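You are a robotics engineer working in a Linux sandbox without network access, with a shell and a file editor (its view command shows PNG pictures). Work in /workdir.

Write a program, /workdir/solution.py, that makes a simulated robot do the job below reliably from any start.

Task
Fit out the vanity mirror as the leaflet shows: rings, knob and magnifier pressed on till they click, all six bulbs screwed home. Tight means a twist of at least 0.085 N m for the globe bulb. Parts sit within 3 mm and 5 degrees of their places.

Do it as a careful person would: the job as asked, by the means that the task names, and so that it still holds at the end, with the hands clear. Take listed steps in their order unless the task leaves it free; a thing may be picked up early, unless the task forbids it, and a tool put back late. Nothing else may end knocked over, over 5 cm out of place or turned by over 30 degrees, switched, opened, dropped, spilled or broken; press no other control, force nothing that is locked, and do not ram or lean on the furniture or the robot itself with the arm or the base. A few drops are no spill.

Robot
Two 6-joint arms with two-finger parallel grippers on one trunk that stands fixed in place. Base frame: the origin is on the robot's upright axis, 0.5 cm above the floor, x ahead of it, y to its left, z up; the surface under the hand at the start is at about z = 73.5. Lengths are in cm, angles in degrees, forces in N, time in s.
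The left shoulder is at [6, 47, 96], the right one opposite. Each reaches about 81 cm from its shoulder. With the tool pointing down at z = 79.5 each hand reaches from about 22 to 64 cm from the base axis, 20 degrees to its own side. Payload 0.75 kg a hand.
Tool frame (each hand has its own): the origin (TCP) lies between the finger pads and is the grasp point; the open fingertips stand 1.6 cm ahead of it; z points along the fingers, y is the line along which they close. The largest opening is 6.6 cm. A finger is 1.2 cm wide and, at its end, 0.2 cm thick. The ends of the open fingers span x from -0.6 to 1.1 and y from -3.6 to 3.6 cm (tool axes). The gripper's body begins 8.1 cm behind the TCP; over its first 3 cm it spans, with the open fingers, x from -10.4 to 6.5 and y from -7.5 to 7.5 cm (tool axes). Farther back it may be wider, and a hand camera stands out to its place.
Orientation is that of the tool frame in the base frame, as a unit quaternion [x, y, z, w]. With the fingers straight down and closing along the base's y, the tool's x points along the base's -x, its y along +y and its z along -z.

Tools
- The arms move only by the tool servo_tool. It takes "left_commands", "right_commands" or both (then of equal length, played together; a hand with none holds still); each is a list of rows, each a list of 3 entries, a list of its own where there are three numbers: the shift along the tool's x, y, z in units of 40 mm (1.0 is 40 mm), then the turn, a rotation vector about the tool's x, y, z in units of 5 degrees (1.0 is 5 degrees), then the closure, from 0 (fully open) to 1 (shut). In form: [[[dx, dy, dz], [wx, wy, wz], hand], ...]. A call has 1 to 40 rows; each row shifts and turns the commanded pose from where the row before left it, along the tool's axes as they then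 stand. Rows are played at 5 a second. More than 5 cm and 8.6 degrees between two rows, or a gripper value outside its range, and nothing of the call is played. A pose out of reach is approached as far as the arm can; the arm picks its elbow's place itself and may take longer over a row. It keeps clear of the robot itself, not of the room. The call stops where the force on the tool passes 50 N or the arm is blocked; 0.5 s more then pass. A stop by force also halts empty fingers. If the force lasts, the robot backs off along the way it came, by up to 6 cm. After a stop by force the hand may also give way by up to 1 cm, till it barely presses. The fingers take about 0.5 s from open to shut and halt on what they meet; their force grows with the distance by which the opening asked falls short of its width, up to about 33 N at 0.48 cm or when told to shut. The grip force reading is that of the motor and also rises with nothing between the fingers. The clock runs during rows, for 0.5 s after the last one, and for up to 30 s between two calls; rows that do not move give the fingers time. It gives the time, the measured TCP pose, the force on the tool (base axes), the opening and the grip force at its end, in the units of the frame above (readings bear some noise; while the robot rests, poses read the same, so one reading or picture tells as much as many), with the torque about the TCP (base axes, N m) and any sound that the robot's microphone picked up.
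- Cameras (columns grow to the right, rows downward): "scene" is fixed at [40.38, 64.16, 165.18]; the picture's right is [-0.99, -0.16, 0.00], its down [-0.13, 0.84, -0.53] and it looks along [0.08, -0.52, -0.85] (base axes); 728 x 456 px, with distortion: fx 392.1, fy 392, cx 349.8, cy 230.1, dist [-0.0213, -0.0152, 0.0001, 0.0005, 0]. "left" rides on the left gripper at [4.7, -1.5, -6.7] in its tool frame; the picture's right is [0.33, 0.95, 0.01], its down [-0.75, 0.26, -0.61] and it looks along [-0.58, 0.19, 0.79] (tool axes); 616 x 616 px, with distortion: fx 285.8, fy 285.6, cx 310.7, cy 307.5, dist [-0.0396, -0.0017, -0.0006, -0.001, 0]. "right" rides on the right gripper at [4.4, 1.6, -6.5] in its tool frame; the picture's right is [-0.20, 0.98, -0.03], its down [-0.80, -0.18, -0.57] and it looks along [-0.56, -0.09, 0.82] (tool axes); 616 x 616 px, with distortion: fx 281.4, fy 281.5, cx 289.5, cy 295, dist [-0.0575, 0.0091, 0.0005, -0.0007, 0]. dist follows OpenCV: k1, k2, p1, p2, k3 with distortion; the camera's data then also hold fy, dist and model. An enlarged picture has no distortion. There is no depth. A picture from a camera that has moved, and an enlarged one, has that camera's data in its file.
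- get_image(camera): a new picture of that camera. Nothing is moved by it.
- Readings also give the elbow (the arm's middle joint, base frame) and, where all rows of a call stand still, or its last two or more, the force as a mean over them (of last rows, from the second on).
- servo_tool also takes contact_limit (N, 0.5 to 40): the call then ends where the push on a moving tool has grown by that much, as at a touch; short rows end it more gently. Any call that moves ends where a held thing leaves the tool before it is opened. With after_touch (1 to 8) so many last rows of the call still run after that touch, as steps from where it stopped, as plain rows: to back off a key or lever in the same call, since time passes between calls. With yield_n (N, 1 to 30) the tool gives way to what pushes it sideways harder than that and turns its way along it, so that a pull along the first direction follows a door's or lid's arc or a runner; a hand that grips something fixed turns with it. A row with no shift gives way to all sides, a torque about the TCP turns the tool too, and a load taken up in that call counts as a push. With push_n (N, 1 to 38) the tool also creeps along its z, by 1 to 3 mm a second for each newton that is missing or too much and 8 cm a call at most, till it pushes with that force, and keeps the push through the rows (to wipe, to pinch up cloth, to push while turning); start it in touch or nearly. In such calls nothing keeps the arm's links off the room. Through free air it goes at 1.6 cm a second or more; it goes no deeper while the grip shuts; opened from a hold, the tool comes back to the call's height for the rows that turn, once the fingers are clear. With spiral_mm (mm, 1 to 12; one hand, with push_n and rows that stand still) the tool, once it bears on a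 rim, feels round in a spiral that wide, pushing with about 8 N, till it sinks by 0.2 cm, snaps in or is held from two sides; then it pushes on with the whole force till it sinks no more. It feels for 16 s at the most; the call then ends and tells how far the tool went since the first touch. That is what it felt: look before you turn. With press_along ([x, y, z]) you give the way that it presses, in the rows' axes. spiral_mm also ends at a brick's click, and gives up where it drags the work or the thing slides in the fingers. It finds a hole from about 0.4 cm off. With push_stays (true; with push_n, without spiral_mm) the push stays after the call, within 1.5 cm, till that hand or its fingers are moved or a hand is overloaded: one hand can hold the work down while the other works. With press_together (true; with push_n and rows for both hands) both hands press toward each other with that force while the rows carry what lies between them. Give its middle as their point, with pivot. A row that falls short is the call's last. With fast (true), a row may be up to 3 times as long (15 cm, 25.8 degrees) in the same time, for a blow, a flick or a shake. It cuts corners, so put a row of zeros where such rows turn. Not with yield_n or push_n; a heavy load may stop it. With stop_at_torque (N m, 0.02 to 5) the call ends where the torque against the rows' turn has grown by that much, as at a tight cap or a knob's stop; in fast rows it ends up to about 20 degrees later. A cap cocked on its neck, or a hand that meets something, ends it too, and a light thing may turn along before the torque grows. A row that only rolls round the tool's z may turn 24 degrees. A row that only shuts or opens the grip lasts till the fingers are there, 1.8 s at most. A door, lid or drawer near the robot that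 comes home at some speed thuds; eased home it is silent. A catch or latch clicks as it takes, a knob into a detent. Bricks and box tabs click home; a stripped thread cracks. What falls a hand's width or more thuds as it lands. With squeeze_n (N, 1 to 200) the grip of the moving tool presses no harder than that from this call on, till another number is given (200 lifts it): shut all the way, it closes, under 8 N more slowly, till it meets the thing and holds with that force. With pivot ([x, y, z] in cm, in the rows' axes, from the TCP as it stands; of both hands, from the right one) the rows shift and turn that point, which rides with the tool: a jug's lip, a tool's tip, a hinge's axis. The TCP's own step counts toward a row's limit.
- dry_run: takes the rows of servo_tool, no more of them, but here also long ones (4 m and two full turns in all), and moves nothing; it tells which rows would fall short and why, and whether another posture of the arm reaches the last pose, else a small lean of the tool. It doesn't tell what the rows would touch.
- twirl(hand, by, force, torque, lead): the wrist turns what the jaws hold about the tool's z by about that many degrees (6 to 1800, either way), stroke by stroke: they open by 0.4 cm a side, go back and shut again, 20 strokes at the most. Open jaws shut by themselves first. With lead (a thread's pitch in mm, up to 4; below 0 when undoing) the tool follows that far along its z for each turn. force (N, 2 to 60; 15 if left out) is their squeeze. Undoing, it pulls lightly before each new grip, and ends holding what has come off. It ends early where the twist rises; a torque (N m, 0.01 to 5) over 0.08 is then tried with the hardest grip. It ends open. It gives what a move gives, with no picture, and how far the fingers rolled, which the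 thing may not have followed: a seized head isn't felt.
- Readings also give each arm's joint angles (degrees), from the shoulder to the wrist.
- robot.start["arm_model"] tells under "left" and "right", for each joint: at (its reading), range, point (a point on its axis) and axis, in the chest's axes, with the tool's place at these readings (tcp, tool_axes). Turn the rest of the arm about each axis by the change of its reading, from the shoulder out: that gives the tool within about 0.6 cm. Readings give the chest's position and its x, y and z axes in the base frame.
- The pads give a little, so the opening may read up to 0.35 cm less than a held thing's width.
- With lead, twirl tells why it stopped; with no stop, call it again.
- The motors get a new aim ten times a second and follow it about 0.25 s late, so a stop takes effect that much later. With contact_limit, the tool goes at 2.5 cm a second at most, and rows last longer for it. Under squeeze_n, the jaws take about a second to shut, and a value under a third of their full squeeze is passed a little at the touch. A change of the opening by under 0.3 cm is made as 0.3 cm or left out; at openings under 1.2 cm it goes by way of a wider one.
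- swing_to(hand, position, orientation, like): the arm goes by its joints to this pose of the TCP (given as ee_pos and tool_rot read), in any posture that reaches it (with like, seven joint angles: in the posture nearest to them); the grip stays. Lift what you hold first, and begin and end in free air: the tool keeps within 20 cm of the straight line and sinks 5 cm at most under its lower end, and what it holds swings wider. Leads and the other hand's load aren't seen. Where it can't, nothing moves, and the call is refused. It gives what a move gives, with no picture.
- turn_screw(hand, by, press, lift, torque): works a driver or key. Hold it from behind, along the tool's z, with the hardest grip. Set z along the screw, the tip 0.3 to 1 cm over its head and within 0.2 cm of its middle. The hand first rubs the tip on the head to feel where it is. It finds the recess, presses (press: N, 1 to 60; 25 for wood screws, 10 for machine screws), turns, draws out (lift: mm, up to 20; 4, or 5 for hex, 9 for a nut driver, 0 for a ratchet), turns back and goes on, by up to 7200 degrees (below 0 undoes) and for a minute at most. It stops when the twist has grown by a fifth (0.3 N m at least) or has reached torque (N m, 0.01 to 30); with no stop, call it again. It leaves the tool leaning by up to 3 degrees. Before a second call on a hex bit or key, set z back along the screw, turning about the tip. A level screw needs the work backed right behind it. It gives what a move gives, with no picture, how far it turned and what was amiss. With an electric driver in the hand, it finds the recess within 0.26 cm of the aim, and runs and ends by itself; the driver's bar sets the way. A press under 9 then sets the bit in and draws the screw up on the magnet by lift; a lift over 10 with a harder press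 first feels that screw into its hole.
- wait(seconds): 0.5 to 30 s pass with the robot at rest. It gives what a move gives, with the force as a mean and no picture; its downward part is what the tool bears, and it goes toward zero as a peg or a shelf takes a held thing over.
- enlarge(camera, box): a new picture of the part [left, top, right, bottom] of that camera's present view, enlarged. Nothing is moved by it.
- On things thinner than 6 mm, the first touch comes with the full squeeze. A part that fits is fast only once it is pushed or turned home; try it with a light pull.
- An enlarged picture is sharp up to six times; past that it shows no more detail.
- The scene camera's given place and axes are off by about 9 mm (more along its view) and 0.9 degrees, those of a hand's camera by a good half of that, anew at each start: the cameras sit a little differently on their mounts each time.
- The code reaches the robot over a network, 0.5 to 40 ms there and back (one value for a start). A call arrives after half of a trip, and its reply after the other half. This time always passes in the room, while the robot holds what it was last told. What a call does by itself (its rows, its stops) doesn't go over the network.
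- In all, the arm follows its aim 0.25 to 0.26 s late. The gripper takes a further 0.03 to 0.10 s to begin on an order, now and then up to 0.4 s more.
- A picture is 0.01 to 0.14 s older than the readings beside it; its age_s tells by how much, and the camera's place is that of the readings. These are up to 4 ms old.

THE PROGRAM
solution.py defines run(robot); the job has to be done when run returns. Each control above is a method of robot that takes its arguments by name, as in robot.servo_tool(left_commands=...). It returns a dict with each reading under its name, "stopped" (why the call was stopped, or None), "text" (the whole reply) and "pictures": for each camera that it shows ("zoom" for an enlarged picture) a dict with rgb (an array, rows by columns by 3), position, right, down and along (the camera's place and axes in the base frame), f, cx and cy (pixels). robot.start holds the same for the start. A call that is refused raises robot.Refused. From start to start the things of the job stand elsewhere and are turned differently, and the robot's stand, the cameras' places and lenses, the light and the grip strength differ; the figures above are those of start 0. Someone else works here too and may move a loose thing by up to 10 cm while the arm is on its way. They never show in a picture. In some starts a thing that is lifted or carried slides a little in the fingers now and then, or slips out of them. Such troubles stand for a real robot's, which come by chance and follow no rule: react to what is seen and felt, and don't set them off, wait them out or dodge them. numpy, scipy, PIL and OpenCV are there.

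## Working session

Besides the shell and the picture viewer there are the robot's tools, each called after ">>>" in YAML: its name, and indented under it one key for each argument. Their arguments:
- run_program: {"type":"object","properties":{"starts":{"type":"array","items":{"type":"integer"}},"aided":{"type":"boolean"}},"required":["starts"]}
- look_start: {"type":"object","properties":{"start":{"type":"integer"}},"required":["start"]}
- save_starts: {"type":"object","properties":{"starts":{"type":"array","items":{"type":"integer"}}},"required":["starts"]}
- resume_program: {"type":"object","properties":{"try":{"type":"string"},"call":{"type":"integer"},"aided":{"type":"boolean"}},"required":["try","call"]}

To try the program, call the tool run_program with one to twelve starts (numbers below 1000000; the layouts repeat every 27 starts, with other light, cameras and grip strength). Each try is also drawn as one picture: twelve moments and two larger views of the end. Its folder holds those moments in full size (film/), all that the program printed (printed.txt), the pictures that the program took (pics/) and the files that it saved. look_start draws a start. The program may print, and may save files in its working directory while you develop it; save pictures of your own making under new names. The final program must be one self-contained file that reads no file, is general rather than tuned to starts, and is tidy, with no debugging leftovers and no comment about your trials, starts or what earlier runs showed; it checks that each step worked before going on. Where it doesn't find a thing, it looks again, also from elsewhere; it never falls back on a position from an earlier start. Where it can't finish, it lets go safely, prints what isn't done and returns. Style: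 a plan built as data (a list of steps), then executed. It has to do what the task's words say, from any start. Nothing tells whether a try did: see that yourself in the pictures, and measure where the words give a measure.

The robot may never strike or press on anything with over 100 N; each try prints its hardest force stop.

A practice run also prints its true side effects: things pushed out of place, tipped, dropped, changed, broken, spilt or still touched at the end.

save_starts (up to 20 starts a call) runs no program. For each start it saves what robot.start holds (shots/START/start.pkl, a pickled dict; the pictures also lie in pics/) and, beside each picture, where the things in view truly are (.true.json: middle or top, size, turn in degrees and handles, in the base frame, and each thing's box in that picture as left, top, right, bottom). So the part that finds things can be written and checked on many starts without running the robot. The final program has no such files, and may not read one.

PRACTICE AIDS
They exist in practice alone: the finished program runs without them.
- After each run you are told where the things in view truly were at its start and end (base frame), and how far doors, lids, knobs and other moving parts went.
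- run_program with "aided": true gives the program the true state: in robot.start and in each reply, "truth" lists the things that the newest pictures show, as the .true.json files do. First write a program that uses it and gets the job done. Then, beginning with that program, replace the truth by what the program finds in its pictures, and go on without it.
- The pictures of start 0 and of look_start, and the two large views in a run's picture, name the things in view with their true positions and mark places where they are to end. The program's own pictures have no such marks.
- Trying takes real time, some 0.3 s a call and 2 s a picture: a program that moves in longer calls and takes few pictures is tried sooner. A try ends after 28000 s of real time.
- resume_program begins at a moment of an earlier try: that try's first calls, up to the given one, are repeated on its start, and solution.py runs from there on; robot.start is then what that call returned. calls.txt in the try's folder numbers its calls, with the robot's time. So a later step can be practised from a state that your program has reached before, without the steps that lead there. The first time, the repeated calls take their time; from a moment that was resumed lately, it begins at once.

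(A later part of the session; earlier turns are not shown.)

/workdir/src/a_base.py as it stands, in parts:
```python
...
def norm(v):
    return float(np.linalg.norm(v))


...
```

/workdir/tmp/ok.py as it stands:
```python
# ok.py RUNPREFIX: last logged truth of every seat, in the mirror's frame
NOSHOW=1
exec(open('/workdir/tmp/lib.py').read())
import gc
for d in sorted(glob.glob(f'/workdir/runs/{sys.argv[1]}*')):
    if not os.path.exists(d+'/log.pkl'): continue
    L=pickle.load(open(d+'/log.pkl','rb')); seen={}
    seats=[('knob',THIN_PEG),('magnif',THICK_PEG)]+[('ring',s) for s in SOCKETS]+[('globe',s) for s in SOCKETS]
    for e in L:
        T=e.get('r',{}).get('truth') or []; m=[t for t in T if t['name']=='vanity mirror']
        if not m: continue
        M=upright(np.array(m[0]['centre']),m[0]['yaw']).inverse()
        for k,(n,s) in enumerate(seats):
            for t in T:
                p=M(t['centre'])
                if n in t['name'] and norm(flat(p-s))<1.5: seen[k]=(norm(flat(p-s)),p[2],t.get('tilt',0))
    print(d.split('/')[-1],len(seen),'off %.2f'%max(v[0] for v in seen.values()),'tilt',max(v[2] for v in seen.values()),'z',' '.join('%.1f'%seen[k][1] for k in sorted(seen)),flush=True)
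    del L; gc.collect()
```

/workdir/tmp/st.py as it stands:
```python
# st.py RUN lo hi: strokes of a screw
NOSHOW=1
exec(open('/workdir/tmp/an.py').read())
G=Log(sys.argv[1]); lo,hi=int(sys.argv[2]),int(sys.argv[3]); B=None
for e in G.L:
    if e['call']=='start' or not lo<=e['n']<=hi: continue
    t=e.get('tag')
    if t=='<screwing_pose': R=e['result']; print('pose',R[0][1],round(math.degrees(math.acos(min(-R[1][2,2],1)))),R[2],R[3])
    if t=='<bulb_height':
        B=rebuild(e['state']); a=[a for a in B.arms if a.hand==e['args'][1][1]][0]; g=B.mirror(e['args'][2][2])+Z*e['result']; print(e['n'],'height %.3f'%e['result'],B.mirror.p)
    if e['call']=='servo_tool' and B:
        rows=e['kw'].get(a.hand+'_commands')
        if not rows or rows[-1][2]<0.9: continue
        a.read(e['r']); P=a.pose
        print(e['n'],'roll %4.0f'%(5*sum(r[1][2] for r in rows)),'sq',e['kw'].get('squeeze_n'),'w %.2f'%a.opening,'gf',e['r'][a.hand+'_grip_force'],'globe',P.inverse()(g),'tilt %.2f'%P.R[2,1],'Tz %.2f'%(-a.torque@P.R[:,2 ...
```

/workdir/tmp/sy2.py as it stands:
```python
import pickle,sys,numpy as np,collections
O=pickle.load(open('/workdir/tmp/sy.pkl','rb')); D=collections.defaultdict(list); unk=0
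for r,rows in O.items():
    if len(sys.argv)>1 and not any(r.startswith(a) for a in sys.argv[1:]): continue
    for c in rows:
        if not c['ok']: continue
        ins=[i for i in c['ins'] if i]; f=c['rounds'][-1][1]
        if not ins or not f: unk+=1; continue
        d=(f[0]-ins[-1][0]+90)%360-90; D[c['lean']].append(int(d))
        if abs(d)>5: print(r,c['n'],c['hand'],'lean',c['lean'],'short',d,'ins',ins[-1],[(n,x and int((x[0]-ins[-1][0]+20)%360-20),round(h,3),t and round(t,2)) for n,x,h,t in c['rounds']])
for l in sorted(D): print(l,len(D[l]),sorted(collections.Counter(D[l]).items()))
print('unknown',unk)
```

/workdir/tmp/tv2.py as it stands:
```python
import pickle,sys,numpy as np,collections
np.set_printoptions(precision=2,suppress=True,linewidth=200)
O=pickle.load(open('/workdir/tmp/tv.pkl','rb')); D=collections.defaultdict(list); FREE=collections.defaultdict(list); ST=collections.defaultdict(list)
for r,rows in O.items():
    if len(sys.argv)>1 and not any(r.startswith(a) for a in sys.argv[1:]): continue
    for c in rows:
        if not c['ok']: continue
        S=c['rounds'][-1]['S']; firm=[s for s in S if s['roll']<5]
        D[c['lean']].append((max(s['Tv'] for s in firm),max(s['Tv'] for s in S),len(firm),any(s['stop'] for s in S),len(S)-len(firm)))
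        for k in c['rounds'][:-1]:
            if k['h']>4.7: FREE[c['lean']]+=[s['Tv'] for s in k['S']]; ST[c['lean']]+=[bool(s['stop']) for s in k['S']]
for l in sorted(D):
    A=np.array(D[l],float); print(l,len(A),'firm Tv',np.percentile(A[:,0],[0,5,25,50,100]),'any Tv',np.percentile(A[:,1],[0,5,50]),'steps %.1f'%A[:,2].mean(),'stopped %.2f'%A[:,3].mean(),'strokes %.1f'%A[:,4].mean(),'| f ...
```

>>> run_program:
  starts: [626,669,636,624,670,671,672,673,674,675,677,679]
  aided: true

```text
start 626: the program ran to its end; ended at 1792 s after 1006 calls; force stops 0; side effects: none; picture: runs/071_start626/film.png
truly, at the start (base frame, cm): vanity mirror middle [43.3, 13.4, 77.0], turned 5.0 degrees; trim ring middle [56.1, -9.0, 75.5], turned 125.0 degrees; trim ring middle [49.4, -20.0, 75.5], turned -72.0 degrees; trim ring middle [43.6, -22.4, 75.5], turned 108.0 degrees; trim ring middle [39.5, -15.9, 75.5], turned -101.0 degrees; trim ring middle [56.8, -17.2, 75.5], turned 20.0 degrees; trim ring middle [62.6, -28.1, 75.5], turned 81.0 degrees; globe bulb middle [27.5, 37.1, 76.5], turned -155.0 degrees; globe bulb middle [29.1, 53.5, 76.4], turned 122.0 degrees; globe bulb middle [66.7, 38.1, 76.5], turned -132.0 degrees; globe bulb middle [37.0, 31.0, 76.5], turned -103.0 degrees; globe bulb middle [44.6, 53.4, 76.5], turned -49.0 degrees; globe bulb middle [64.8, 32.6, 76.4], turned 173.0 degrees; dimmer knob middle [46.6, -28.7, 75.7], turned -113.0 degrees; magnifying mirror middle [40.8, -4.6, 75.6], turned -50.0 degrees; bulb rack middle [42.6, 39.6, 75.9], turned -89.0 degrees
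truly, at the end (base frame, cm): vanity mirror middle [42.8, 13.9, 77.0], turned 4.0 degrees; trim ring middle [30.6, 21.9, 78.1], turned -70.0 degrees; trim ring middle [53.7, 23.8, 78.1], turned -100.0 degrees; trim ring middle [54.4, 15.3, 78.1], turned 32.0 degrees; trim ring middle [55.0, 6.8, 78.1], turned 26.0 degrees; trim ring middle [31.9, 5.0, 78.1], turned 0.0 degrees; trim ring middle [31.2, 13.5, 78.1], turned 126.0 degrees; globe bulb middle [31.2, 13.5, 80.8], turned 1.0 degrees; globe bulb middle [55.0, 6.8, 80.8], turned 120.0 degrees; globe bulb middle [53.7, 23.8, 80.8], turned -29.0 degrees; globe bulb middle [30.6, 21.9, 80.8], turned -15.0 degrees; globe bulb middle [31.9, 5.0, 80.8], turned -61.0 degrees; globe bulb middle [54.4, 15.3, 80.8], turned 15.0 degrees; dimmer knob middle [47.6, 4.2, 78.4], turned 53.0 degrees; magnifying mirror middle [40.1, 3.6, 78.2], turned 101.0 degrees; bulb rack middle [42.6, 39.6, 75.9], turned -89.0 degrees
The mirror is fitted out.
calls 1006 pics 155 t 1792 cpu 65

start 669: the program ran to its end; ended at 2107 s after 1154 calls; force stops 0; side effects: none; picture: runs/071_start669/film.png
truly, at the start (base frame, cm): vanity mirror middle [50.9, -2.1, 75.8], turned -8.0 degrees; trim ring middle [30.8, -22.7, 74.4], turned 22.0 degrees; trim ring middle [45.2, -36.7, 74.4], turned 76.0 degrees; trim ring middle [61.4, -27.3, 74.4], turned 29.0 degrees; trim ring middle [51.5, -42.6, 74.4], turned 95.0 degrees; trim ring middle [67.7, -35.6, 74.4], turned -56.0 degrees; trim ring middle [34.8, -39.8, 74.4], turned 6.0 degrees; globe bulb middle [63.2, 31.6, 75.4], turned 69.0 degrees; globe bulb middle [35.5, 32.6, 75.4], turned -23.0 degrees; globe bulb middle [64.7, 20.2, 75.4], turned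 53.0 degrees; globe bulb middle [58.8, 16.8, 75.4], turned -86.0 degrees; globe bulb middle [56.4, 40.2, 75.3], turned -87.0 degrees; globe bulb middle [32.4, 20.4, 75.4], turned 92.0 degrees; dimmer knob middle [40.1, -27.8, 74.6], turned -58.0 degrees; magnifying mirror middle [55.3, -26.7, 74.5], turned 105.0 degrees; bulb rack middle [49.0, 25.8, 74.8], turned -96.0 degrees
truly, at the end (base frame, cm): vanity mirror middle [48.0, -2.3, 75.8], turned -16.0 degrees; trim ring middle [59.3, -5.0, 77.0], turned -118.0 degrees; trim ring middle [34.6, -6.8, 77.0], turned 99.0 degrees; trim ring middle [57.0, -13.1, 77.0], turned 38.0 degrees; trim ring middle [61.6, 3.2, 77.0], turned 57.0 degrees; trim ring middle [39.3, 9.6, 77.0], turned -18.0 degrees; trim ring middle [37.0, 1.4, 77.0], turned -77.0 degrees; globe bulb middle [34.6, -6.8, 79.6], turned 87.0 degrees; globe bulb middle [61.6, 3.2, 79.6], turned 41.0 degrees; globe bulb middle [37.0, 1.4, 79.6], turned 88.0 degrees; globe bulb middle [39.3, 9.6, 79.6], turned -31.0 degrees; globe bulb middle [57.0, -13.1, 79.6], turned 174.0 degrees; globe bulb middle [59.3, -5.0, 79.6], turned 36.0 degrees; dimmer knob middle [49.1, -13.0, 77.2], turned -157.0 degrees; magnifying mirror middle [41.9, -10.9, 77.1], turned -127.0 degrees; bulb rack middle [49.0, 25.8, 74.8], turned -96.0 degrees
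The mirror is fitted out.
calls 1154 pics 157 t 2107 cpu 61

start 636: the program ran to its end; ended at 2186 s after 1228 calls; force stops 0; side effects: none; picture: runs/071_start636/film.png
truly, at the start (base frame, cm): vanity mirror middle [47.4, -6.7, 75.4], turned 176.0 degrees; trim ring middle [39.9, -32.4, 74.0], turned -167.0 degrees; trim ring middle [45.8, -28.8, 74.0], turned -120.0 degrees; trim ring middle [62.5, -29.6, 74.0], turned -7.0 degrees; trim ring middle [38.1, -38.0, 74.0], turned -120.0 degrees; trim ring middle [54.0, -27.6, 74.0], turned -108.0 degrees; trim ring middle [54.7, -35.3, 74.0], turned 46.0 degrees; globe bulb middle [39.0, 12.5, 74.8], turned -104.0 degrees; globe bulb middle [50.9, 14.2, 74.9], turned -133.0 degrees; globe bulb middle [30.1, 21.2, 74.9], turned -131.0 degrees; globe bulb middle [39.3, 20.3, 75.4], turned 64.0 degrees; globe bulb middle [44.1, 41.4, 74.8], turned -137.0 degrees; globe bulb middle [66.5, 34.6, 74.9], turned 130.0 degrees; dimmer knob middle [30.2, -29.4, 74.2], turned 162.0 degrees; magnifying mirror middle [46.1, -38.8, 74.1], turned -13.0 degrees; bulb rack middle [47.3, 27.5, 74.4], turned -93.0 degrees
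truly, at the end (base frame, cm): vanity mirror middle [45.4, -6.8, 75.4], turned 173.0 degrees; trim ring middle [33.9, -5.8, 76.6], turned 162.0 degrees; trim ring middle [32.8, -14.2, 76.6], turned -127.0 degrees; trim ring middle [56.9, -8.8, 76.6], turned 31.0 degrees; trim ring middle [35.0, 2.6, 76.6], turned 117.0 degrees; trim ring middle [55.8, -17.2, 76.6], turned 61.0 degrees; trim ring middle [58.0, -0.4, 76.6], turned -57.0 degrees; globe bulb middle [56.9, -8.8, 79.2], turned 86.0 degrees; globe bulb middle [55.8, -17.2, 79.2], turned -99.0 degrees; globe bulb middle [35.0, 2.6, 79.2], turned -13.0 degrees; globe bulb middle [58.0, -0.4, 79.2], turned 29.0 degrees; globe bulb middle [33.9, -5.8, 79.2], turned 87.0 degrees; dimmer knob middle [42.8, 3.6, 76.8], turned 38.0 degrees; magnifying mirror middle [50.2, 2.6, 76.7], turned -179.0 degrees; bulb rack middle [47.3, 27.6, 74.4], turned -94.0 degrees
Setback: the ring did not click
The mirror is fitted out.
calls 1228 pics 176 t 2186 cpu 88

start 624: the program ran to its end; ended at 1880 s after 1025 calls; force stops 0; side effects: none; picture: runs/071_start624/film.png
truly, at the start (base frame, cm): vanity mirror middle [48.3, -8.1, 76.1], turned -97.0 degrees; trim ring middle [40.7, -26.0, 74.6], turned 63.0 degrees; trim ring middle [32.6, -28.9, 74.6], turned -176.0 degrees; trim ring middle [56.5, -27.7, 74.6], turned -94.0 degrees; trim ring middle [39.5, -46.1, 74.6], turned -30.0 degrees; trim ring middle [66.0, -24.1, 74.6], turned -138.0 degrees; trim ring middle [63.3, -34.0, 74.6], turned -143.0 degrees; globe bulb middle [68.7, 9.5, 75.6], turned 170.0 degrees; globe bulb middle [75.6, 21.7, 75.6], turned -152.0 degrees; globe bulb middle [45.7, 36.4, 75.6], turned -74.0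 degrees; globe bulb middle [34.6, 23.0, 75.6], turned 66.0 degrees; globe bulb middle [40.3, 11.9, 75.6], turned -101.0 degrees; globe bulb middle [63.2, 14.9, 75.6], turned 166.0 degrees; dimmer knob middle [58.9, -36.0, 74.8], turned -62.0 degrees; magnifying mirror middle [56.2, -43.2, 74.7], turned -129.0 degrees; bulb rack middle [52.1, 20.9, 75.0], turned -94.0 degrees
truly, at the end (base frame, cm): vanity mirror middle [47.5, -7.2, 76.1], turned -96.0 degrees; trim ring middle [55.1, -19.7, 77.2], turned 64.0 degrees; trim ring middle [49.2, 4.3, 77.2], turned 65.0 degrees; trim ring middle [38.2, -17.9, 77.2], turned 57.0 degrees; trim ring middle [57.7, 3.3, 77.2], turned 167.0 degrees; trim ring middle [40.8, 5.2, 77.2], turned -122.0 degrees; trim ring middle [46.7, -18.8, 77.2], turned -38.0 degrees; globe bulb middle [55.1, -19.7, 79.8], turned -135.0 degrees; globe bulb middle [40.8, 5.2, 79.8], turned -14.0 degrees; globe bulb middle [38.2, -17.9, 79.8], turned 46.0 degrees; globe bulb middle [46.7, -18.8, 79.8], turned -163.0 degrees; globe bulb middle [57.7, 3.3, 79.8], turned 15.0 degrees; globe bulb middle [49.2, 4.3, 79.8], turned -15.0 degrees; dimmer knob middle [37.1, -10.1, 77.4], turned 149.0 degrees; magnifying mirror middle [37.9, -2.6, 77.3], turned -173.0 degrees; bulb rack middle [52.0, 20.9, 75.0], turned -94.0 degrees
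The mirror is fitted out.
calls 1025 pics 151 t 1880 cpu 67

start 670: the program ran to its end; ended at 2049 s after 1156 calls; force stops 0; side effects: none; picture: runs/071_start670/film.png
truly, at the start (base frame, cm): vanity mirror middle [43.3, -4.1, 75.7], turned -179.0 degrees; trim ring middle [48.5, -21.4, 74.3], turned 25.0 degrees; trim ring middle [35.5, -44.3, 74.3], turned -169.0 degrees; trim ring middle [66.1, -16.2, 74.3], turned -170.0 degrees; trim ring middle [58.5, -39.7, 74.3], turned 5.0 degrees; trim ring middle [43.6, -31.4, 74.3], turned -151.0 degrees; trim ring middle [32.1, -32.3, 74.3], turned 69.0 degrees; globe bulb middle [63.9, 34.2, 75.1], turned 40.0 degrees; globe bulb middle [64.3, 22.8, 75.2], turned 24.0 degrees; globe bulb middle [50.2, 36.3, 75.2], turned -62.0 degrees; globe bulb middle [36.9, 35.6, 75.2], turned 130.0 degrees; globe bulb middle [64.1, -5.3, 75.1], turned -162.0 degrees; globe bulb middle [63.7, 10.1, 75.2], turned 73.0 degrees; dimmer knob middle [39.5, -24.8, 74.5], turned 47.0 degrees; magnifying mirror middle [54.9, -29.5, 74.4], turned -165.0 degrees; bulb rack middle [46.0, 24.2, 74.7], turned -89.0 degrees
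truly, at the end (base frame, cm): vanity mirror middle [42.6, -3.9, 75.7], turned 176.0 degrees; trim ring middle [31.0, -3.6, 76.9], turned -115.0 degrees; trim ring middle [54.1, -5.2, 76.9], turned 83.0 degrees; trim ring middle [31.5, 4.8, 76.9], turned 156.0 degrees; trim ring middle [53.5, -13.7, 76.9], turned 90.0 degrees; trim ring middle [30.4, -12.1, 76.9], turned 55.0 degrees; trim ring middle [54.7, 3.3, 76.9], turned -40.0 degrees; globe bulb middle [54.7, 3.3, 79.5], turned 28.0 degrees; globe bulb middle [31.0, -3.6, 79.5], turned -3.0 degrees; globe bulb middle [30.4, -12.1, 79.5], turned -2.0 degrees; globe bulb middle [54.1, -5.2, 79.5], turned 27.0 degrees; globe bulb middle [53.5, -13.7, 79.5], turned -155.0 degrees; globe bulb middle [31.5, 4.8, 79.5], turned -61.0 degrees; dimmer knob middle [39.2, 6.3, 77.1], turned -34.0 degrees; magnifying mirror middle [46.7, 5.8, 77.0], turned 146.0 degrees; bulb rack middle [46.0, 24.2, 74.7], turned -89.0 degrees
Setback: the knob is no longer where it was
Setback: the knob is no longer where it was
The mirror is fitted out.
calls 1156 pics 193 t 2049 cpu 89

start 671: the program ran to its end; ended at 2243 s after 1258 calls; force stops 0; side effects: none; picture: runs/071_start671/film.png
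truly, at the start (base frame, cm): vanity mirror middle [48.3, 4.7, 75.7], turned -179.0 degrees; trim ring middle [65.6, -25.0, 74.2], turned 138.0 degrees; trim ring middle [50.1, -40.7, 74.2], turned -125.0 degrees; trim ring middle [52.1, -19.8, 74.2], turned 132.0 degrees; trim ring middle [43.5, -22.6, 74.2], turned -7.0 degrees; trim ring middle [71.0, -18.8, 74.2], turned 18.0 degrees; trim ring middle [60.6, -33.0, 74.2], turned 46.0 degrees; globe bulb middle [62.2, 26.0, 75.2], turned 55.0 degrees; globe bulb middle [45.4, 39.8, 75.1], turned 31.0 degrees; globe bulb middle [31.8, 31.6, 75.2], turned -97.0 degrees; globe bulb middle [44.6, 25.8, 77.3], turned 160.0 degrees; globe bulb middle [35.8, 37.8, 75.2], turned 149.0 degrees; globe bulb middle [62.4, 35.4, 75.1], turned 32.0 degrees; dimmer knob middle [46.2, -32.4, 74.4], turned -95.0 degrees; magnifying mirror middle [57.8, -25.4, 74.3], turned -33.0 degrees; bulb rack middle [44.8, 29.2, 74.6], turned -94.0 degrees
truly, at the end (base frame, cm): vanity mirror middle [47.3, 4.9, 75.7], turned 179.0 degrees; trim ring middle [35.7, 4.5, 76.8], turned 179.0 degrees; trim ring middle [58.8, -4.2, 76.8], turned 55.0 degrees; trim ring middle [58.9, 4.3, 76.8], turned -37.0 degrees; trim ring middle [35.8, 13.0, 76.8], turned 45.0 degrees; trim ring middle [35.6, -4.0, 76.8], turned -30.0 degrees; globe bulb middle [58.8, -4.2, 79.5], turned 56.0 degrees; globe bulb middle [35.7, 4.5, 79.5], turned 132.0 degrees; globe bulb middle [58.9, 4.3, 79.5], turned -80.0 degrees; globe bulb middle [35.8, 13.0, 79.5], turned -17.0 degrees; globe bulb middle [35.6, -4.0, 79.5], turned 73.0 degrees; dimmer knob middle [43.5, 14.9, 77.1], turned -97.0 degrees; magnifying mirror middle [51.0, 14.9, 76.9], turned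 85.0 degrees; bulb rack middle [44.8, 29.2, 74.6], turned -94.0 degrees
Setback: the ring is no longer where it was
The mirror is fitted out.
calls 1258 pics 196 t 2243 cpu 72

start 672: the program ran to its end; ended at 2093 s after 1225 calls; force stops 0; side effects: none; picture: runs/071_start672/film.png
truly, at the start (base frame, cm): vanity mirror middle [45.7, -4.5, 76.8], turned -96.0 degrees; trim ring middle [62.1, -15.8, 75.3], turned -175.0 degrees; trim ring middle [50.8, -32.0, 75.3], turned -121.0 degrees; trim ring middle [43.2, -34.9, 75.3], turned 148.0 degrees; trim ring middle [36.5, -23.8, 75.3], turned -150.0 degrees; trim ring middle [55.0, -41.1, 75.3], turned 70.0 degrees; trim ring middle [35.4, -41.8, 75.3], turned -162.0 degrees; globe bulb middle [33.3, 22.2, 76.3], turned -53.0 degrees; globe bulb middle [62.7, 17.9, 76.3], turned 129.0 degrees; globe bulb middle [44.8, 36.9, 76.3], turned 103.0 degrees; globe bulb middle [37.1, 35.4, 76.3], turned -45.0 degrees; globe bulb middle [41.3, 13.8, 76.3], turned 105.0 degrees; globe bulb middle [60.3, 35.0, 76.3], turned 116.0 degrees; dimmer knob middle [41.6, -25.5, 75.5], turned -128.0 degrees; magnifying mirror middle [60.9, -24.4, 75.4], turned 109.0 degrees; bulb rack middle [48.0, 22.1, 75.7], turned -96.0 degrees
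truly, at the end (base frame, cm): vanity mirror middle [45.1, -4.4, 76.8], turned -96.0 degrees; trim ring middle [52.9, -16.9, 77.9], turned -176.0 degrees; trim ring middle [38.3, 7.9, 77.9], turned -174.0 degrees; trim ring middle [36.0, -15.2, 77.9], turned -34.0 degrees; trim ring middle [44.4, -16.0, 77.9], turned 6.0 degrees; trim ring middle [46.8, 7.1, 77.9], turned -10.0 degrees; trim ring middle [55.2, 6.2, 77.9], turned 116.0 degrees; globe bulb middle [55.2, 6.2, 80.5], turned 15.0 degrees; globe bulb middle [46.8, 7.1, 80.5], turned -16.0 degrees; globe bulb middle [44.4, -16.0, 80.5], turned 15.0 degrees; globe bulb middle [36.0, -15.2, 80.5], turned 59.0 degrees; globe bulb middle [38.3, 7.9, 80.5], turned -15.0 degrees; globe bulb middle [52.9, -16.9, 80.5], turned -151.0 degrees; dimmer knob middle [34.8, -7.4, 78.1], turned -38.0 degrees; magnifying mirror middle [35.5, 0.1, 78.0], turned 167.0 degrees; bulb rack middle [48.0, 22.1, 75.7], turned -96.0 degrees
Setback: the magnifier is no longer where it was
Setback: the ring sits badly in the fingers
Setback: the ring sits badly in the fingers
The mirror is fitted out.
calls 1225 pics 230 t 2093 cpu 108

start 673: the program ran to its end; ended at 1628 s after 934 calls; force stops 0; side effects: none; picture: runs/071_start673/film.png
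truly, at the start (base frame, cm): vanity mirror middle [40.4, -5.3, 75.5], turned -96.0 degrees; trim ring middle [28.5, -30.4, 74.1], turned -8.0 degrees; trim ring middle [44.3, -31.1, 74.1], turned -152.0 degrees; trim ring middle [67.8, -24.5, 74.1], turned 77.0 degrees; trim ring middle [52.9, -34.0, 74.1], turned 2.0 degrees; trim ring middle [48.5, -38.6, 74.1], turned 32.0 degrees; trim ring middle [56.1, -25.2, 74.1], turned -147.0 degrees; globe bulb middle [30.4, 21.9, 75.1], turned -148.0 degrees; globe bulb middle [46.2, 28.3, 77.2], turned -1.0 degrees; globe bulb middle [72.8, 31.1, 75.1], turned -53.0 degrees; globe bulb middle [62.6, 13.5, 75.0], turned -45.0 degrees; globe bulb middle [42.9, 39.7, 75.1], turned 76.0 degrees; globe bulb middle [50.9, 14.6, 75.0], turned -117.0 degrees; dimmer knob middle [34.2, -48.3, 74.3], turned -93.0 degrees; magnifying mirror middle [55.7, -41.7, 74.2], turned 21.0 degrees; bulb rack middle [46.6, 24.8, 74.5], turned -83.0 degrees
truly, at the end (base frame, cm): vanity mirror middle [40.1, -5.6, 75.5], turned -97.0 degrees; trim ring middle [42.1, 5.9, 76.7], turned -145.0 degrees; trim ring middle [50.5, 4.8, 76.7], turned 86.0 degrees; trim ring middle [33.7, 7.0, 76.7], turned 49.0 degrees; trim ring middle [39.2, -17.1, 76.7], turned 60.0 degrees; trim ring middle [47.6, -18.2, 76.7], turned 106.0 degrees; trim ring middle [30.7, -16.0, 76.7], turned -119.0 degrees; globe bulb middle [47.6, -18.2, 79.3], turned -138.0 degrees; globe bulb middle [39.2, -17.1, 79.3], turned 89.0 degrees; globe bulb middle [42.1, 5.9, 79.3], turned -43.0 degrees; globe bulb middle [33.7, 7.0, 79.3], turned -15.0 degrees; globe bulb middle [30.7, -16.0, 79.3], turned 15.0 degrees; globe bulb middle [50.5, 4.8, 79.3], turned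 0.0 degrees; dimmer knob middle [29.7, -8.2, 76.9], turned -154.0 degrees; magnifying mirror middle [30.7, -0.8, 76.8], turned 35.0 degrees; bulb rack middle [46.6, 24.8, 74.5], turned -83.0 degrees
The mirror is fitted out.
calls 934 pics 150 t 1628 cpu 56

start 674: the program ran to its end; ended at 1704 s after 953 calls; force stops 0; side effects: none; picture: runs/071_start674/film.png
truly, at the start (base frame, cm): vanity mirror middle [40.9, -5.1, 75.7], turned -100.0 degrees; trim ring middle [47.6, -48.1, 74.2], turned -49.0 degrees; trim ring middle [42.1, -40.9, 74.2], turned -41.0 degrees; trim ring middle [48.1, -34.4, 74.2], turned 124.0 degrees; trim ring middle [39.0, -30.5, 74.2], turned -153.0 degrees; trim ring middle [60.3, -41.4, 74.2], turned -171.0 degrees; trim ring middle [57.8, -16.3, 74.2], turned 44.0 degrees; globe bulb middle [58.1, 13.3, 75.2], turned -166.0 degrees; globe bulb middle [65.7, 20.9, 75.2], turned 150.0 degrees; globe bulb middle [60.3, -4.2, 75.2], turned -33.0 degrees; globe bulb middle [28.3, 22.1, 75.2], turned -6.0 degrees; globe bulb middle [57.6, 23.1, 75.2], turned -179.0 degrees; globe bulb middle [29.9, 30.6, 75.2], turned -131.0 degrees; dimmer knob middle [34.4, -39.9, 74.4], turned -167.0 degrees; magnifying mirror middle [39.1, -54.8, 74.3], turned 60.0 degrees; bulb rack middle [42.6, 19.5, 74.6], turned -92.0 degrees
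truly, at the end (base frame, cm): vanity mirror middle [40.3, -5.8, 75.7], turned -104.0 degrees; trim ring middle [51.8, 3.3, 76.8], turned -159.0 degrees; trim ring middle [37.9, -17.2, 76.8], turned -70.0 degrees; trim ring middle [29.7, -15.1, 76.8], turned 13.0 degrees; trim ring middle [46.2, -19.2, 76.8], turned 127.0 degrees; trim ring middle [43.6, 5.3, 76.8], turned -145.0 degrees; trim ring middle [35.3, 7.4, 76.8], turned 129.0 degrees; globe bulb middle [29.7, -15.1, 79.5], turned -17.0 degrees; globe bulb middle [35.3, 7.4, 79.5], turned 14.0 degrees; globe bulb middle [46.2, -19.2, 79.5], turned -139.0 degrees; globe bulb middle [51.8, 3.3, 79.5], turned 2.0 degrees; globe bulb middle [37.9, -17.2, 79.5], turned 42.0 degrees; globe bulb middle [43.6, 5.3, 79.5], turned 0.0 degrees; dimmer knob middle [29.6, -7.2, 77.1], turned -20.0 degrees; magnifying mirror middle [31.4, 0.0, 76.9], turned -19.0 degrees; bulb rack middle [42.6, 19.5, 74.6], turned -92.0 degrees
Setback: the ring is no longer where it was
The mirror is fitted out.
calls 953 pics 160 t 1704 cpu 69

start 675: the program ran to its end; ended at 2090 s after 1188 calls; force stops 0; side effects: none; picture: runs/071_start675/film.png
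truly, at the start (base frame, cm): vanity mirror middle [52.8, 6.6, 75.6], turned -102.0 degrees; trim ring middle [57.7, -17.9, 74.1], turned -90.0 degrees; trim ring middle [45.6, -36.5, 74.1], turned -11.0 degrees; trim ring middle [43.1, -25.7, 74.1], turned 157.0 degrees; trim ring middle [53.0, -21.4, 74.1], turned -124.0 degrees; trim ring middle [39.3, -32.5, 74.1], turned -60.0 degrees; trim ring middle [55.7, -27.3, 74.1], turned -63.0 degrees; globe bulb middle [73.1, 27.6, 75.1], turned 75.0 degrees; globe bulb middle [53.7, 43.8, 75.1], turned 165.0 degrees; globe bulb middle [64.1, 41.3, 75.7], turned -164.0 degrees; globe bulb middle [70.8, 37.5, 75.1], turned 17.0 degrees; globe bulb middle [46.4, 48.6, 75.1], turned 26.0 degrees; globe bulb middle [43.6, 37.1, 75.1], turned 135.0 degrees; dimmer knob middle [55.4, -37.0, 74.3], turned 28.0 degrees; magnifying mirror middle [63.7, -22.7, 74.2], turned 172.0 degrees; bulb rack middle [56.0, 32.2, 74.5], turned 86.0 degrees
truly, at the end (base frame, cm): vanity mirror middle [52.6, 7.1, 75.6], turned -102.0 degrees; trim ring middle [50.6, -4.4, 76.7], turned -49.0 degrees; trim ring middle [58.9, -6.1, 76.7], turned -131.0 degrees; trim ring middle [63.8, 16.5, 76.7], turned -96.0 degrees; trim ring middle [42.3, -2.6, 76.7], turned 55.0 degrees; trim ring middle [55.5, 18.3, 76.7], turned 78.0 degrees; trim ring middle [47.2, 20.1, 76.7], turned 102.0 degrees; globe bulb middle [47.2, 20.1, 79.3], turned -46.0 degrees; globe bulb middle [58.9, -6.1, 79.3], turned 163.0 degrees; globe bulb middle [63.8, 16.5, 79.3], turned 32.0 degrees; globe bulb middle [55.5, 18.3, 79.3], turned 0.0 degrees; globe bulb middle [50.6, -4.4, 79.3], turned 74.0 degrees; globe bulb middle [42.3, -2.6, 79.3], turned 106.0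 degrees; dimmer knob middle [41.9, 5.3, 76.9], turned -135.0 degrees; magnifying mirror middle [43.5, 12.6, 76.8], turned 142.0 degrees; bulb rack middle [56.0, 32.2, 74.5], turned 86.0 degrees
The mirror is fitted out.
calls 1188 pics 170 t 2090 cpu 68

start 677: the program ran to its end; ended at 1748 s after 994 calls; force stops 0; side effects: none; picture: runs/071_start677/film.png
truly, at the start (base frame, cm): vanity mirror middle [44.5, 5.1, 75.4], turned -96.0 degrees; trim ring middle [33.6, -28.3, 74.0], turned 1.0 degrees; trim ring middle [52.9, -20.6, 74.0], turned 144.0 degrees; trim ring middle [41.6, -22.2, 74.0], turned -48.0 degrees; trim ring middle [31.2, -23.0, 74.0], turned -98.0 degrees; trim ring middle [39.9, -32.8, 74.0], turned 118.0 degrees; trim ring middle [69.0, -24.3, 74.0], turned 109.0 degrees; globe bulb middle [30.8, 29.9, 74.9], turned 146.0 degrees; globe bulb middle [61.6, 49.2, 74.8], turned -34.0 degrees; globe bulb middle [38.5, 47.7, 74.8], turned -25.0 degrees; globe bulb middle [54.1, 23.7, 75.4], turned 11.0 degrees; globe bulb middle [62.6, 35.5, 74.9], turned 134.0 degrees; globe bulb middle [45.1, 24.1, 75.6], turned 144.0 degrees; dimmer knob middle [32.6, -12.9, 74.2], turned 141.0 degrees; magnifying mirror middle [53.6, -36.4, 74.1], turned 36.0 degrees; bulb rack middle [45.6, 33.9, 74.4], turned -95.0 degrees
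truly, at the end (base frame, cm): vanity mirror middle [43.8, 5.5, 75.4], turned -95.0 degrees; trim ring middle [34.8, -5.3, 76.6], turned -28.0 degrees; trim ring middle [51.7, -6.9, 76.6], turned -171.0 degrees; trim ring middle [53.9, 16.2, 76.6], turned -1.0 degrees; trim ring middle [43.2, -6.1, 76.6], turned -129.0 degrees; trim ring middle [45.4, 17.0, 76.6], turned -107.0 degrees; trim ring middle [37.0, 17.8, 76.6], turned 111.0 degrees; globe bulb middle [34.8, -5.3, 79.2], turned 106.0 degrees; globe bulb middle [51.7, -6.9, 79.2], turned 60.0 degrees; globe bulb middle [43.2, -6.1, 79.2], turned 90.0 degrees; globe bulb middle [45.4, 17.0, 79.2], turned -16.0 degrees; globe bulb middle [53.9, 16.2, 79.2], turned -15.0 degrees; globe bulb middle [37.0, 17.8, 79.2], turned 143.0 degrees; dimmer knob middle [33.5, 2.4, 76.8], turned 127.0 degrees; magnifying mirror middle [34.2, 9.9, 76.7], turned -160.0 degrees; bulb rack middle [45.6, 33.9, 74.4], turned -95.0 degrees
The mirror is fitted out.
calls 994 pics 158 t 1748 cpu 61

start 679: the program ran to its end; ended at 1926 s after 1125 calls; force stops 0; side effects: none; picture: runs/071_start679/film.png
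truly, at the start (base frame, cm): vanity mirror middle [47.1, 2.8, 76.2], turned -87.0 degrees; trim ring middle [46.9, -30.6, 74.7], turned 22.0 degrees; trim ring middle [57.2, -27.4, 74.7], turned 124.0 degrees; trim ring middle [52.7, -38.5, 74.7], turned 117.0 degrees; trim ring middle [65.6, -32.4, 74.7], turned 66.0 degrees; trim ring middle [36.5, -38.4, 74.7], turned 114.0 degrees; trim ring middle [30.8, -14.3, 74.7], turned -14.0 degrees; globe bulb middle [60.7, 22.2, 75.6], turned 89.0 degrees; globe bulb middle [50.9, 22.7, 75.7], turned 85.0 degrees; globe bulb middle [64.9, 32.0, 75.7], turned -30.0 degrees; globe bulb middle [44.5, 40.2, 75.7], turned -161.0 degrees; globe bulb middle [66.4, 10.3, 75.7], turned -8.0 degrees; globe bulb middle [30.4, 29.4, 75.6], turned -170.0 degrees; dimmer knob middle [33.4, -21.8, 75.0], turned 163.0 degrees; magnifying mirror middle [46.9, -20.4, 74.8], turned -26.0 degrees; bulb rack middle [45.7, 30.8, 75.1], turned 93.0 degrees
truly, at the end (base frame, cm): vanity mirror middle [46.3, -0.2, 76.2], turned -101.0 degrees; trim ring middle [52.8, -13.4, 77.4], turned -142.0 degrees; trim ring middle [44.5, -11.7, 77.4], turned 93.0 degrees; trim ring middle [36.1, -10.1, 77.4], turned 99.0 degrees; trim ring middle [40.7, 12.7, 77.4], turned 127.0 degrees; trim ring middle [49.0, 11.0, 77.4], turned -97.0 degrees; trim ring middle [57.3, 9.4, 77.4], turned 148.0 degrees; globe bulb middle [40.7, 12.7, 80.0], turned -14.0 degrees; globe bulb middle [52.8, -13.4, 80.0], turned 165.0 degrees; globe bulb middle [57.3, 9.4, 80.0], turned -11.0 degrees; globe bulb middle [36.1, -10.1, 80.0], turned 78.0 degrees; globe bulb middle [44.5, -11.7, 80.0], turned 19.0 degrees; globe bulb middle [49.0, 11.0, 80.0], turned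 -32.0 degrees; dimmer knob middle [35.7, -2.2, 77.6], turned 59.0 degrees; magnifying mirror middle [37.1, 5.1, 77.5], turned -11.0 degrees; bulb rack middle [45.7, 30.8, 75.1], turned 93.0 degrees
Setback: the mirror is not where it was
The mirror is fitted out.
calls 1125 pics 186 t 1926 cpu 68
```

```bash
cd /workdir && cp -r src bak/src_ctx13a; python tmp/sy.py 071; python tmp/sy2.py 071 | cut -c1-250; python tmp/tv.py 071; python tmp/tv2.py 071 | cut -c1-100; python tmp/ok.py 071 | cut -c1-200; python tmp/an.py 071_start679 0 1300 > tmp/a.txt; grep -n "not where" tmp/a.txt | head -3; grep -B28 -A12 -m1 "not where" tmp/a.txt | cut -c1-150
```

```text
071_start672 724 right lean 0 short -14.0 ins (124.0, np.float64(4.6), 0) [(735, 334, np.float64(5.399), None), (749, 28, np.float64(4.875), None), (760, 64, np.float64(4.623), None), (777, -14, np.float64(4.547), None), (790, -14, np.float64(4.55), 
0 43 [(-14, 1), (-1, 9), (0, 24), (1, 8), (2, 1)]
8 6 [(-1, 3), (0, 3)]
15 9 [(-1, 3), (0, 5), (1, 1)]
20 5 [(-1, 2), (0, 2), (1, 1)]
25 3 [(0, 3)]
30 3 [(0, 2), (1, 1)]
35 1 [(0, 1)]
40 2 [(0, 2)]
unknown 0
0 43 firm Tv [0.21 0.21 0.27 0.34 0.55] any Tv [0.21 0.21 0.34] steps 1.6 stopped 0.14 strokes 3.3 |
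8 6 firm Tv [0.29 0.29 0.29 0.3  0.5 ] any Tv [0.29 0.29 0.3 ] steps 1.7 stopped 0.00 strokes 3.7 | 
15 9 firm Tv [0.21 0.22 0.26 0.34 0.55] any Tv [0.21 0.22 0.34] steps 1.6 stopped 0.22 strokes 3.4 |
20 5 firm Tv [0.23 0.24 0.28 0.28 0.4 ] any Tv [0.23 0.24 0.28] steps 1.0 stopped 0.00 strokes 3.0 |
25 3 firm Tv [0.3  0.31 0.35 0.41 0.45] any Tv [0.3  0.31 0.41] steps 1.3 stopped 0.00 strokes 2.7 |
30 3 firm Tv [0.3  0.3  0.32 0.34 0.53] any Tv [0.3  0.3  0.34] steps 1.0 stopped 0.00 strokes 5.3 |
35 1 firm Tv [0.37 0.37 0.37 0.37 0.37] any Tv [0.37 0.37 0.37] steps 1.0 stopped 0.00 strokes 9.0 |
40 2 firm Tv [0.34 0.34 0.34 0.34 0.35] any Tv [0.34 0.34 0.34] steps 1.5 stopped 0.00 strokes 9.0 |
071_start624 14 off 0.14 tilt 0 z 1.3 1.2 1.1 1.1 1.1 1.1 1.1 1.1 3.7 3.7 3.7 3.7 3.7 3.7
071_start626 14 off 0.17 tilt 0 z 1.4 1.2 1.1 1.1 1.1 1.1 1.1 1.1 3.8 3.8 3.8 3.8 3.8 3.8
071_start636 14 off 0.17 tilt 0 z 1.4 1.3 1.2 1.2 1.2 1.2 1.2 1.2 3.8 3.8 3.8 3.8 3.8 3.8
071_start669 14 off 0.10 tilt 0 z 1.4 1.3 1.2 1.2 1.2 1.2 1.2 1.2 3.8 3.8 3.8 3.8 3.8 3.8
071_start670 14 off 0.12 tilt 0 z 1.4 1.3 1.2 1.2 1.2 1.2 1.2 1.2 3.8 3.8 3.8 3.8 3.8 3.8
071_start671 14 off 0.12 tilt 0 z 1.4 1.2 1.1 1.1 1.1 1.1 1.1 1.1 3.8 3.8 3.8 3.8 3.8 3.8
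071_start672 14 off 0.12 tilt 0 z 1.3 1.2 1.1 1.1 1.1 1.1 1.1 1.1 3.7 3.7 3.7 3.7 3.7 3.7
071_start673 14 off 0.17 tilt 0 z 1.4 1.3 1.2 1.2 1.2 1.2 1.2 1.2 3.8 3.8 3.8 3.8 3.8 3.8
071_start674 14 off 0.08 tilt 0 z 1.4 1.2 1.1 1.1 1.1 1.1 1.1 1.1 3.8 3.8 3.8 3.8 3.8 3.8
071_start675 14 off 0.09 tilt 0 z 1.3 1.2 1.1 1.1 1.1 1.1 1.1 1.1 3.7 3.7 3.7 3.7 3.7 3.7
071_start677 14 off 0.17 tilt 0 z 1.4 1.3 1.2 1.2 1.2 1.2 1.2 1.2 3.8 3.8 3.8 3.8 3.8 3.8
071_start679 14 off 0.18 tilt 0 z 1.4 1.3 1.2 1.2 1.2 1.2 1.2 1.2 3.8 3.8 3.8 3.8 3.8 3.8
261:804 !sight_mirror the mirror is not where it was
262:804 !bulb_height the mirror is not where it was
263:804 !screw the mirror is not where it was
698   tighten 0.21 0.92
704  mirror True 0.89 313 [ 0.36 -0.06  0.   -0.71]
704   bulb_height 4.627 0.76
704 == bulb [-11.6   9. ] t 1198
704 move 4.1 left [64.29 30.83 75.92] lean 30  
712  locate 0.97 [ 0.04 -0.01  0.05  0.72 -0.71  0.05]
717  load 0.94 87 [-0.04  0.03 -0.04 -0.93  0.27 -0.43] w3.67
717   put_on
722  mirror True 0.86 335 [ 0.03 -0.01  0.   -0.1 ]
722  load 0.93 85 [-0.    0.    0.   -0.42  0.63 -0.57] w3.67
725  mirror True 0.87 163 [ 0.01 -0.01  0.   -0.01]
725  load 0.88 84 [-0.    0.    0.   -0.24  0.37 -0.28] w3.67
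728  mirror True 0.88 133 [0.02 0.03 0.   0.  ]
728  load 0.81 70 [ 0.01 -0.    0.01 -0.   -0.17 -0.23] w3.67
731  screw left lean 15 [np.float64(-168.0), np.float64(168.0)]
736  mirror True 0.92 92 [ 0.01 -0.03 -0.    0.04]
739  mirror True 0.94 94 [0.   0.01 0.   0.03]
739   bulb_height 5.404 0.98
756  mirror True 0.90 93 [-0.09  0.01  0.    0.34]
756   bulb_height 4.896 0.98
770  mirror True 0.87 88 [-0.16  0.06  0.    0.53]
770   bulb_height 4.598 1.00
      778 stopped in row 9 (left hand): the held thing left the tool; the commanded pose is now the measured one None
784  mirror True 0.91 85 [ 0.12 -0.46  0.   -1.99]
784   bulb_height 4.597 1.00
      792 stopped in row 9 (left hand): the held thing left the tool; the commanded pose is now the measured one None
798   tighten 0.036 1.00
804  mirror False 0.14 83 [0. 0. 0. 0.]
804 !sight_mirror the mirror is not where it was
804 !bulb_height the mirror is not where it was
804 !screw the mirror is not where it was
804   recover
853  mirror True 0.97 427 [ 0.88 -0.67  0.01 -4.64]
853  mirror True 0.97 503 [ 0.02 -0.08 -0.   -0.07]
853  mirror True 0.97 523 [ 0.02 -0.    0.   -0.03]
853  mirror True 0.91 427 [-0. -0.  0. -0.]
853  mirror True 0.96 496 [ 0.    0.01  0.   -0.  ]
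853  mirror True 0.95 388 [ 0.   -0.    0.   -0.01]
853 == bulb [-11.6   9. ] t 1442
853  screw left lean 25 [np.float64(-36.0), np.float64(36.0)]
857  mirror True 0.89 200 [ 0.    0.   -0.   -0.01]
```

```bash
cd /workdir && python tmp/dr.py 071_start679 071_start669; python tmp/st.py 071_start679 730 900 | cut -c1-135; cat > tmp/dr2.py <<'EOF'
import pickle,sys,numpy as np,collections
np.set_printoptions(precision=2,suppress=True,linewidth=200)
O=pickle.load(open('/workdir/tmp/tv.pkl','rb')); D=collections.defaultdict(list)
for r,rows in O.items():
    for c in rows:
        R=c['rounds']
        for a,b in zip(R,R[1:]):
            if not b['S']: continue
            d=np.linalg.norm((b['mirror']-a['mirror'])[:2]); D[(r[:3] if r>'070' else 'old',bool(a['h']<4.69))].append(d)
            if d>0.45 and r>'070': print(r,a['n'],c['lean'],round(d,2),round(a['h'],2),len(b['S']))
for k in sorted(D): print(k,len(D[k]),np.percentile(D[k],[50,90,99,100]))
EOF
python tmp/dr2.py
```

```text
071_start669
   394 right 40 [-24, 24] before None total [-1.16 -0.72] 0.67(18 sq4) 0.30(8 sq4) 0.41(9T sq4)
   570 left 40 [-24, 24] before [-0.01  0.02] total [-0.7   0.55] 0.54(18 sq4) 0.16(9 sq4) 0.22(9TT sq4)
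   763 right 15 [-168, 168] before [-0.01 -0.05] total [-0.43 -0.2 ] 0.41(3 sq4) 0.21(2 sq4) 0.97(4 sq4) 0.08(1TT sq4)
   888 left 15 [-168, 168] before [-0.01 -0.04] total [0.03 0.29] 0.09(3 sq4) 0.08(2 sq4) 0.44(4TT sq4)
   993 left 0 [-168, 168] before [-0.1  -0.01] total [-0.08  0.03] 0.19(2 sq4) 0.14(2 sq4) 0.03(4T sq4)
   1091 left 0 [-168, 168] before [-0.05 -0.01] total [-0.23  0.09] 0.19(2 sq4) 0.04(2 sq4) 0.09(3T sq4)
071_start679
   456 right 15 [-168, 168] before None total [ 0.41 -0.2 ] 0.24(3 sq4) 0.19(2 sq4) 0.09(5T sq4)
   546 right 0 [-168, 168] before [-0.02 -0.03] total [ 0.   -0.54] 0.20(2 sq4) 0.13(1 sq4) 0.22(5TT sq4)
   634 right 0 [-168, 168] before [ 0.05 -0.11] total [ 0.25 -0.15] 0.13(2 sq4) 0.02(1 sq4) 0.01(1 sq4) 0.37(4TTTT sq4)
   853 left 25 [-36, 36] before [0.07 0.01] total [-1.   -2.24] 0.09(3 sq4) 0.17(2 sq4) 0.47(2 sq4) 1.19(2TTTTTT sq4) 0.28(1 sq4) 0.74(2 sq4) 0.49(1 sq4) 0.62(1TT sq4)
   936 left 0 [-168, 168] before [ 0.05 -0.  ] total [0.07 1.36] 0.27(2 sq4) 0.51(1 sq4) 0.26(2 sq4) 0.25(1 sq4) 0.18(1TTT sq4)
   1057 left 0 [-168, 168] before [-0.05  0.07] total [-0.37 -0.91] 0.40(2 sq4) 0.35(2 sq4) 1.36(4TTTTT sq4)
pose left 15 [np.float64(-168.0), np.float64(168.0)] 6.2
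739 height 5.404 [47.69  1.26 76.65]
744 roll  228 sq 4.5 w 3.55 gf 3.5 globe [ 0.16  0.23 -0.41] tilt 0.24 Tz 0.02 Tv 0.02 F [-1.82 -4.58 -1.23] 
747 roll  228 sq 4.5 w 3.47 gf 2.8 globe [ 0.17  0.24 -0.47] tilt 0.24 Tz 0.05 Tv 0.03 F [-0.61 -2.86 -1.09] 
750 roll  228 sq 4.5 w 3.51 gf 3.5 globe [ 0.27  0.28 -0.54] tilt 0.24 Tz -0.00 Tv -0.03 F [-2.12 -6.64 -0.83] 
756 height 4.896 [47.6   1.27 76.65]
761 roll  183 sq 4.5 w 3.63 gf 2.4 globe [-0.05  0.24 -0.31] tilt 0.26 Tz 0.06 Tv 0.06 F [ 0.62 -1.57 -1.47] 
764 roll  183 sq 4.5 w 3.55 gf 3.8 globe [ 0.25  0.38 -0.43] tilt 0.26 Tz 0.08 Tv 0.05 F [-1.49 -4.84 -1.5 ] 
770 height 4.598 [47.44  1.33 76.65]
775 roll   52 sq 4.5 w 3.43 gf 2.2 globe [-0.44  0.08 -0.39] tilt 0.10 Tz 0.05 Tv 0.04 F [ 7.67 -0.91 -3.07] 
778 roll   52 sq 4.5 w 3.00 gf 4.2 globe [-0.59  0.01 -0.41] tilt 0.10 Tz -0.02 Tv 0.00 F [ 7.84 -3.86 -0.79] stopped in row 9 (left ha
784 height 4.597 [47.56  0.87 76.65]
789 roll   52 sq 4.5 w 3.20 gf 3.7 globe [-0.17 -0.13 -0.12] tilt 0.11 Tz 0.06 Tv 0.05 F [-5.78  4.24 -2.14] 
792 roll   52 sq 4.5 w 2.50 gf 0.1 globe [-0.27  0.03 -0.36] tilt 0.02 Tz -0.09 Tv -0.08 F [-0.91 -1.04  1.67] stopped in row 9 (left h
793 roll    2 sq 12 w 1.17 gf 1.5 globe [-0.35 -0.01 -0.34] tilt 0.03 Tz 0.00 Tv -0.00 F [ 5.54  0.92 -3.18] 
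794 roll    2 sq 12 w 0.00 gf 0.6 globe [-0.36 -0.08 -0.35] tilt 0.04 Tz 0.01 Tv 0.01 F [ 3.93  0.58 -1.62] 
795 roll    2 sq 12 w 0.00 gf 0.0 globe [-0.37 -0.09 -0.35] tilt 0.04 Tz 0.04 Tv 0.04 F [ 3.97 -0.51 -0.84] 
796 roll    2 sq 15 w 0.00 gf 0.4 globe [-0.32 -0.08 -0.35] tilt 0.05 Tz 0.04 Tv 0.04 F [-1.46  1.38 -0.27] 
797 roll    2 sq 15 w 0.00 gf 0.0 globe [-0.28 -0.11 -0.33] tilt 0.06 Tz -0.00 Tv -0.02 F [-5.29  0.36  1.81] 
798 roll    2 sq 18 w 0.00 gf 0.7 globe [-0.3  -0.07 -0.33] tilt 0.07 Tz -0.00 Tv 0.00 F [ 2.58 -0.43 -1.21] 
pose left 25 [np.float64(-36.0), np.float64(36.0)] 6.2
861 height 4.559 [48.49  0.12 76.66]
866 roll   47 sq 4.5 w 3.59 gf 3.2 globe [-0.25  0.21 -0.19] tilt 0.16 Tz -0.07 Tv -0.04 F [ 1.64 -5.75 -1.06] stopped in row 9 (left h
872 height 4.583 [48.22  0.05 76.66]
877 roll   47 sq 4.5 w 3.35 gf 3.3 globe [-0.38  0.21 -0.39] tilt 0.17 Tz 0.03 Tv -0.01 F [-0.68  4.02 -0.4 ] 
880 roll   47 sq 4.5 w 3.28 gf 2.5 globe [-0.49  0.31 -0.38] tilt 0.16 Tz 0.01 Tv 0.07 F [  3.2  -13.1   -2.56] stopped in row 9 (left 
889 height 4.563 [47.61 -0.37 76.66]
894 roll   48 sq 4.5 w 3.55 gf 2.5 globe [-0.42  0.26 -0.27] tilt 0.16 Tz 0.07 Tv 0.00 F [0.51 1.6  0.4 ] stopped in row 9 (left hand):
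900 height 4.573 [47.18 -0.6  76.66]
070_start570 490 0 0.47 4.63 5
070_start615 708 40 0.5 5.4 18
070_start616 373 8 0.65 5.42 2
070_start616 920 8 0.7 5.4 2
070_start624 1109 0 0.53 5.42 2
070_start636 463 35 0.57 5.42 17
070_start636 528 35 0.5 4.92 10
070_start669 482 40 0.7 5.31 18
070_start669 656 40 0.55 5.39 18
071_start624 407 0 1.48 4.81 1
071_start636 469 35 0.64 5.39 17
071_start669 406 40 0.67 5.37 18
071_start669 579 40 0.54 5.41 18
071_start669 803 15 0.97 4.62 4
071_start674 844 0 0.6 4.64 5
071_start679 770 25 0.47 4.6 2
071_start679 784 25 1.19 4.6 8
071_start679 872 25 0.74 4.58 2
071_start679 889 25 0.49 4.56 1
071_start679 900 25 0.62 4.57 3
071_start679 959 0 0.51 4.88 1
071_start679 1093 0 1.36 4.62 9
('070', False) 153 [0.07 0.32 0.67 0.7 ]
('070', True) 92 [0.05 0.25 0.44 0.47]
('071', False) 155 [0.09 0.24 0.65 1.48]
('071', True) 105 [0.03 0.35 1.19 1.36]
('old', False) 914 [0.08 0.21 0.4  0.91]
('old', True) 458 [0.04 0.18 0.69 1.46]
```

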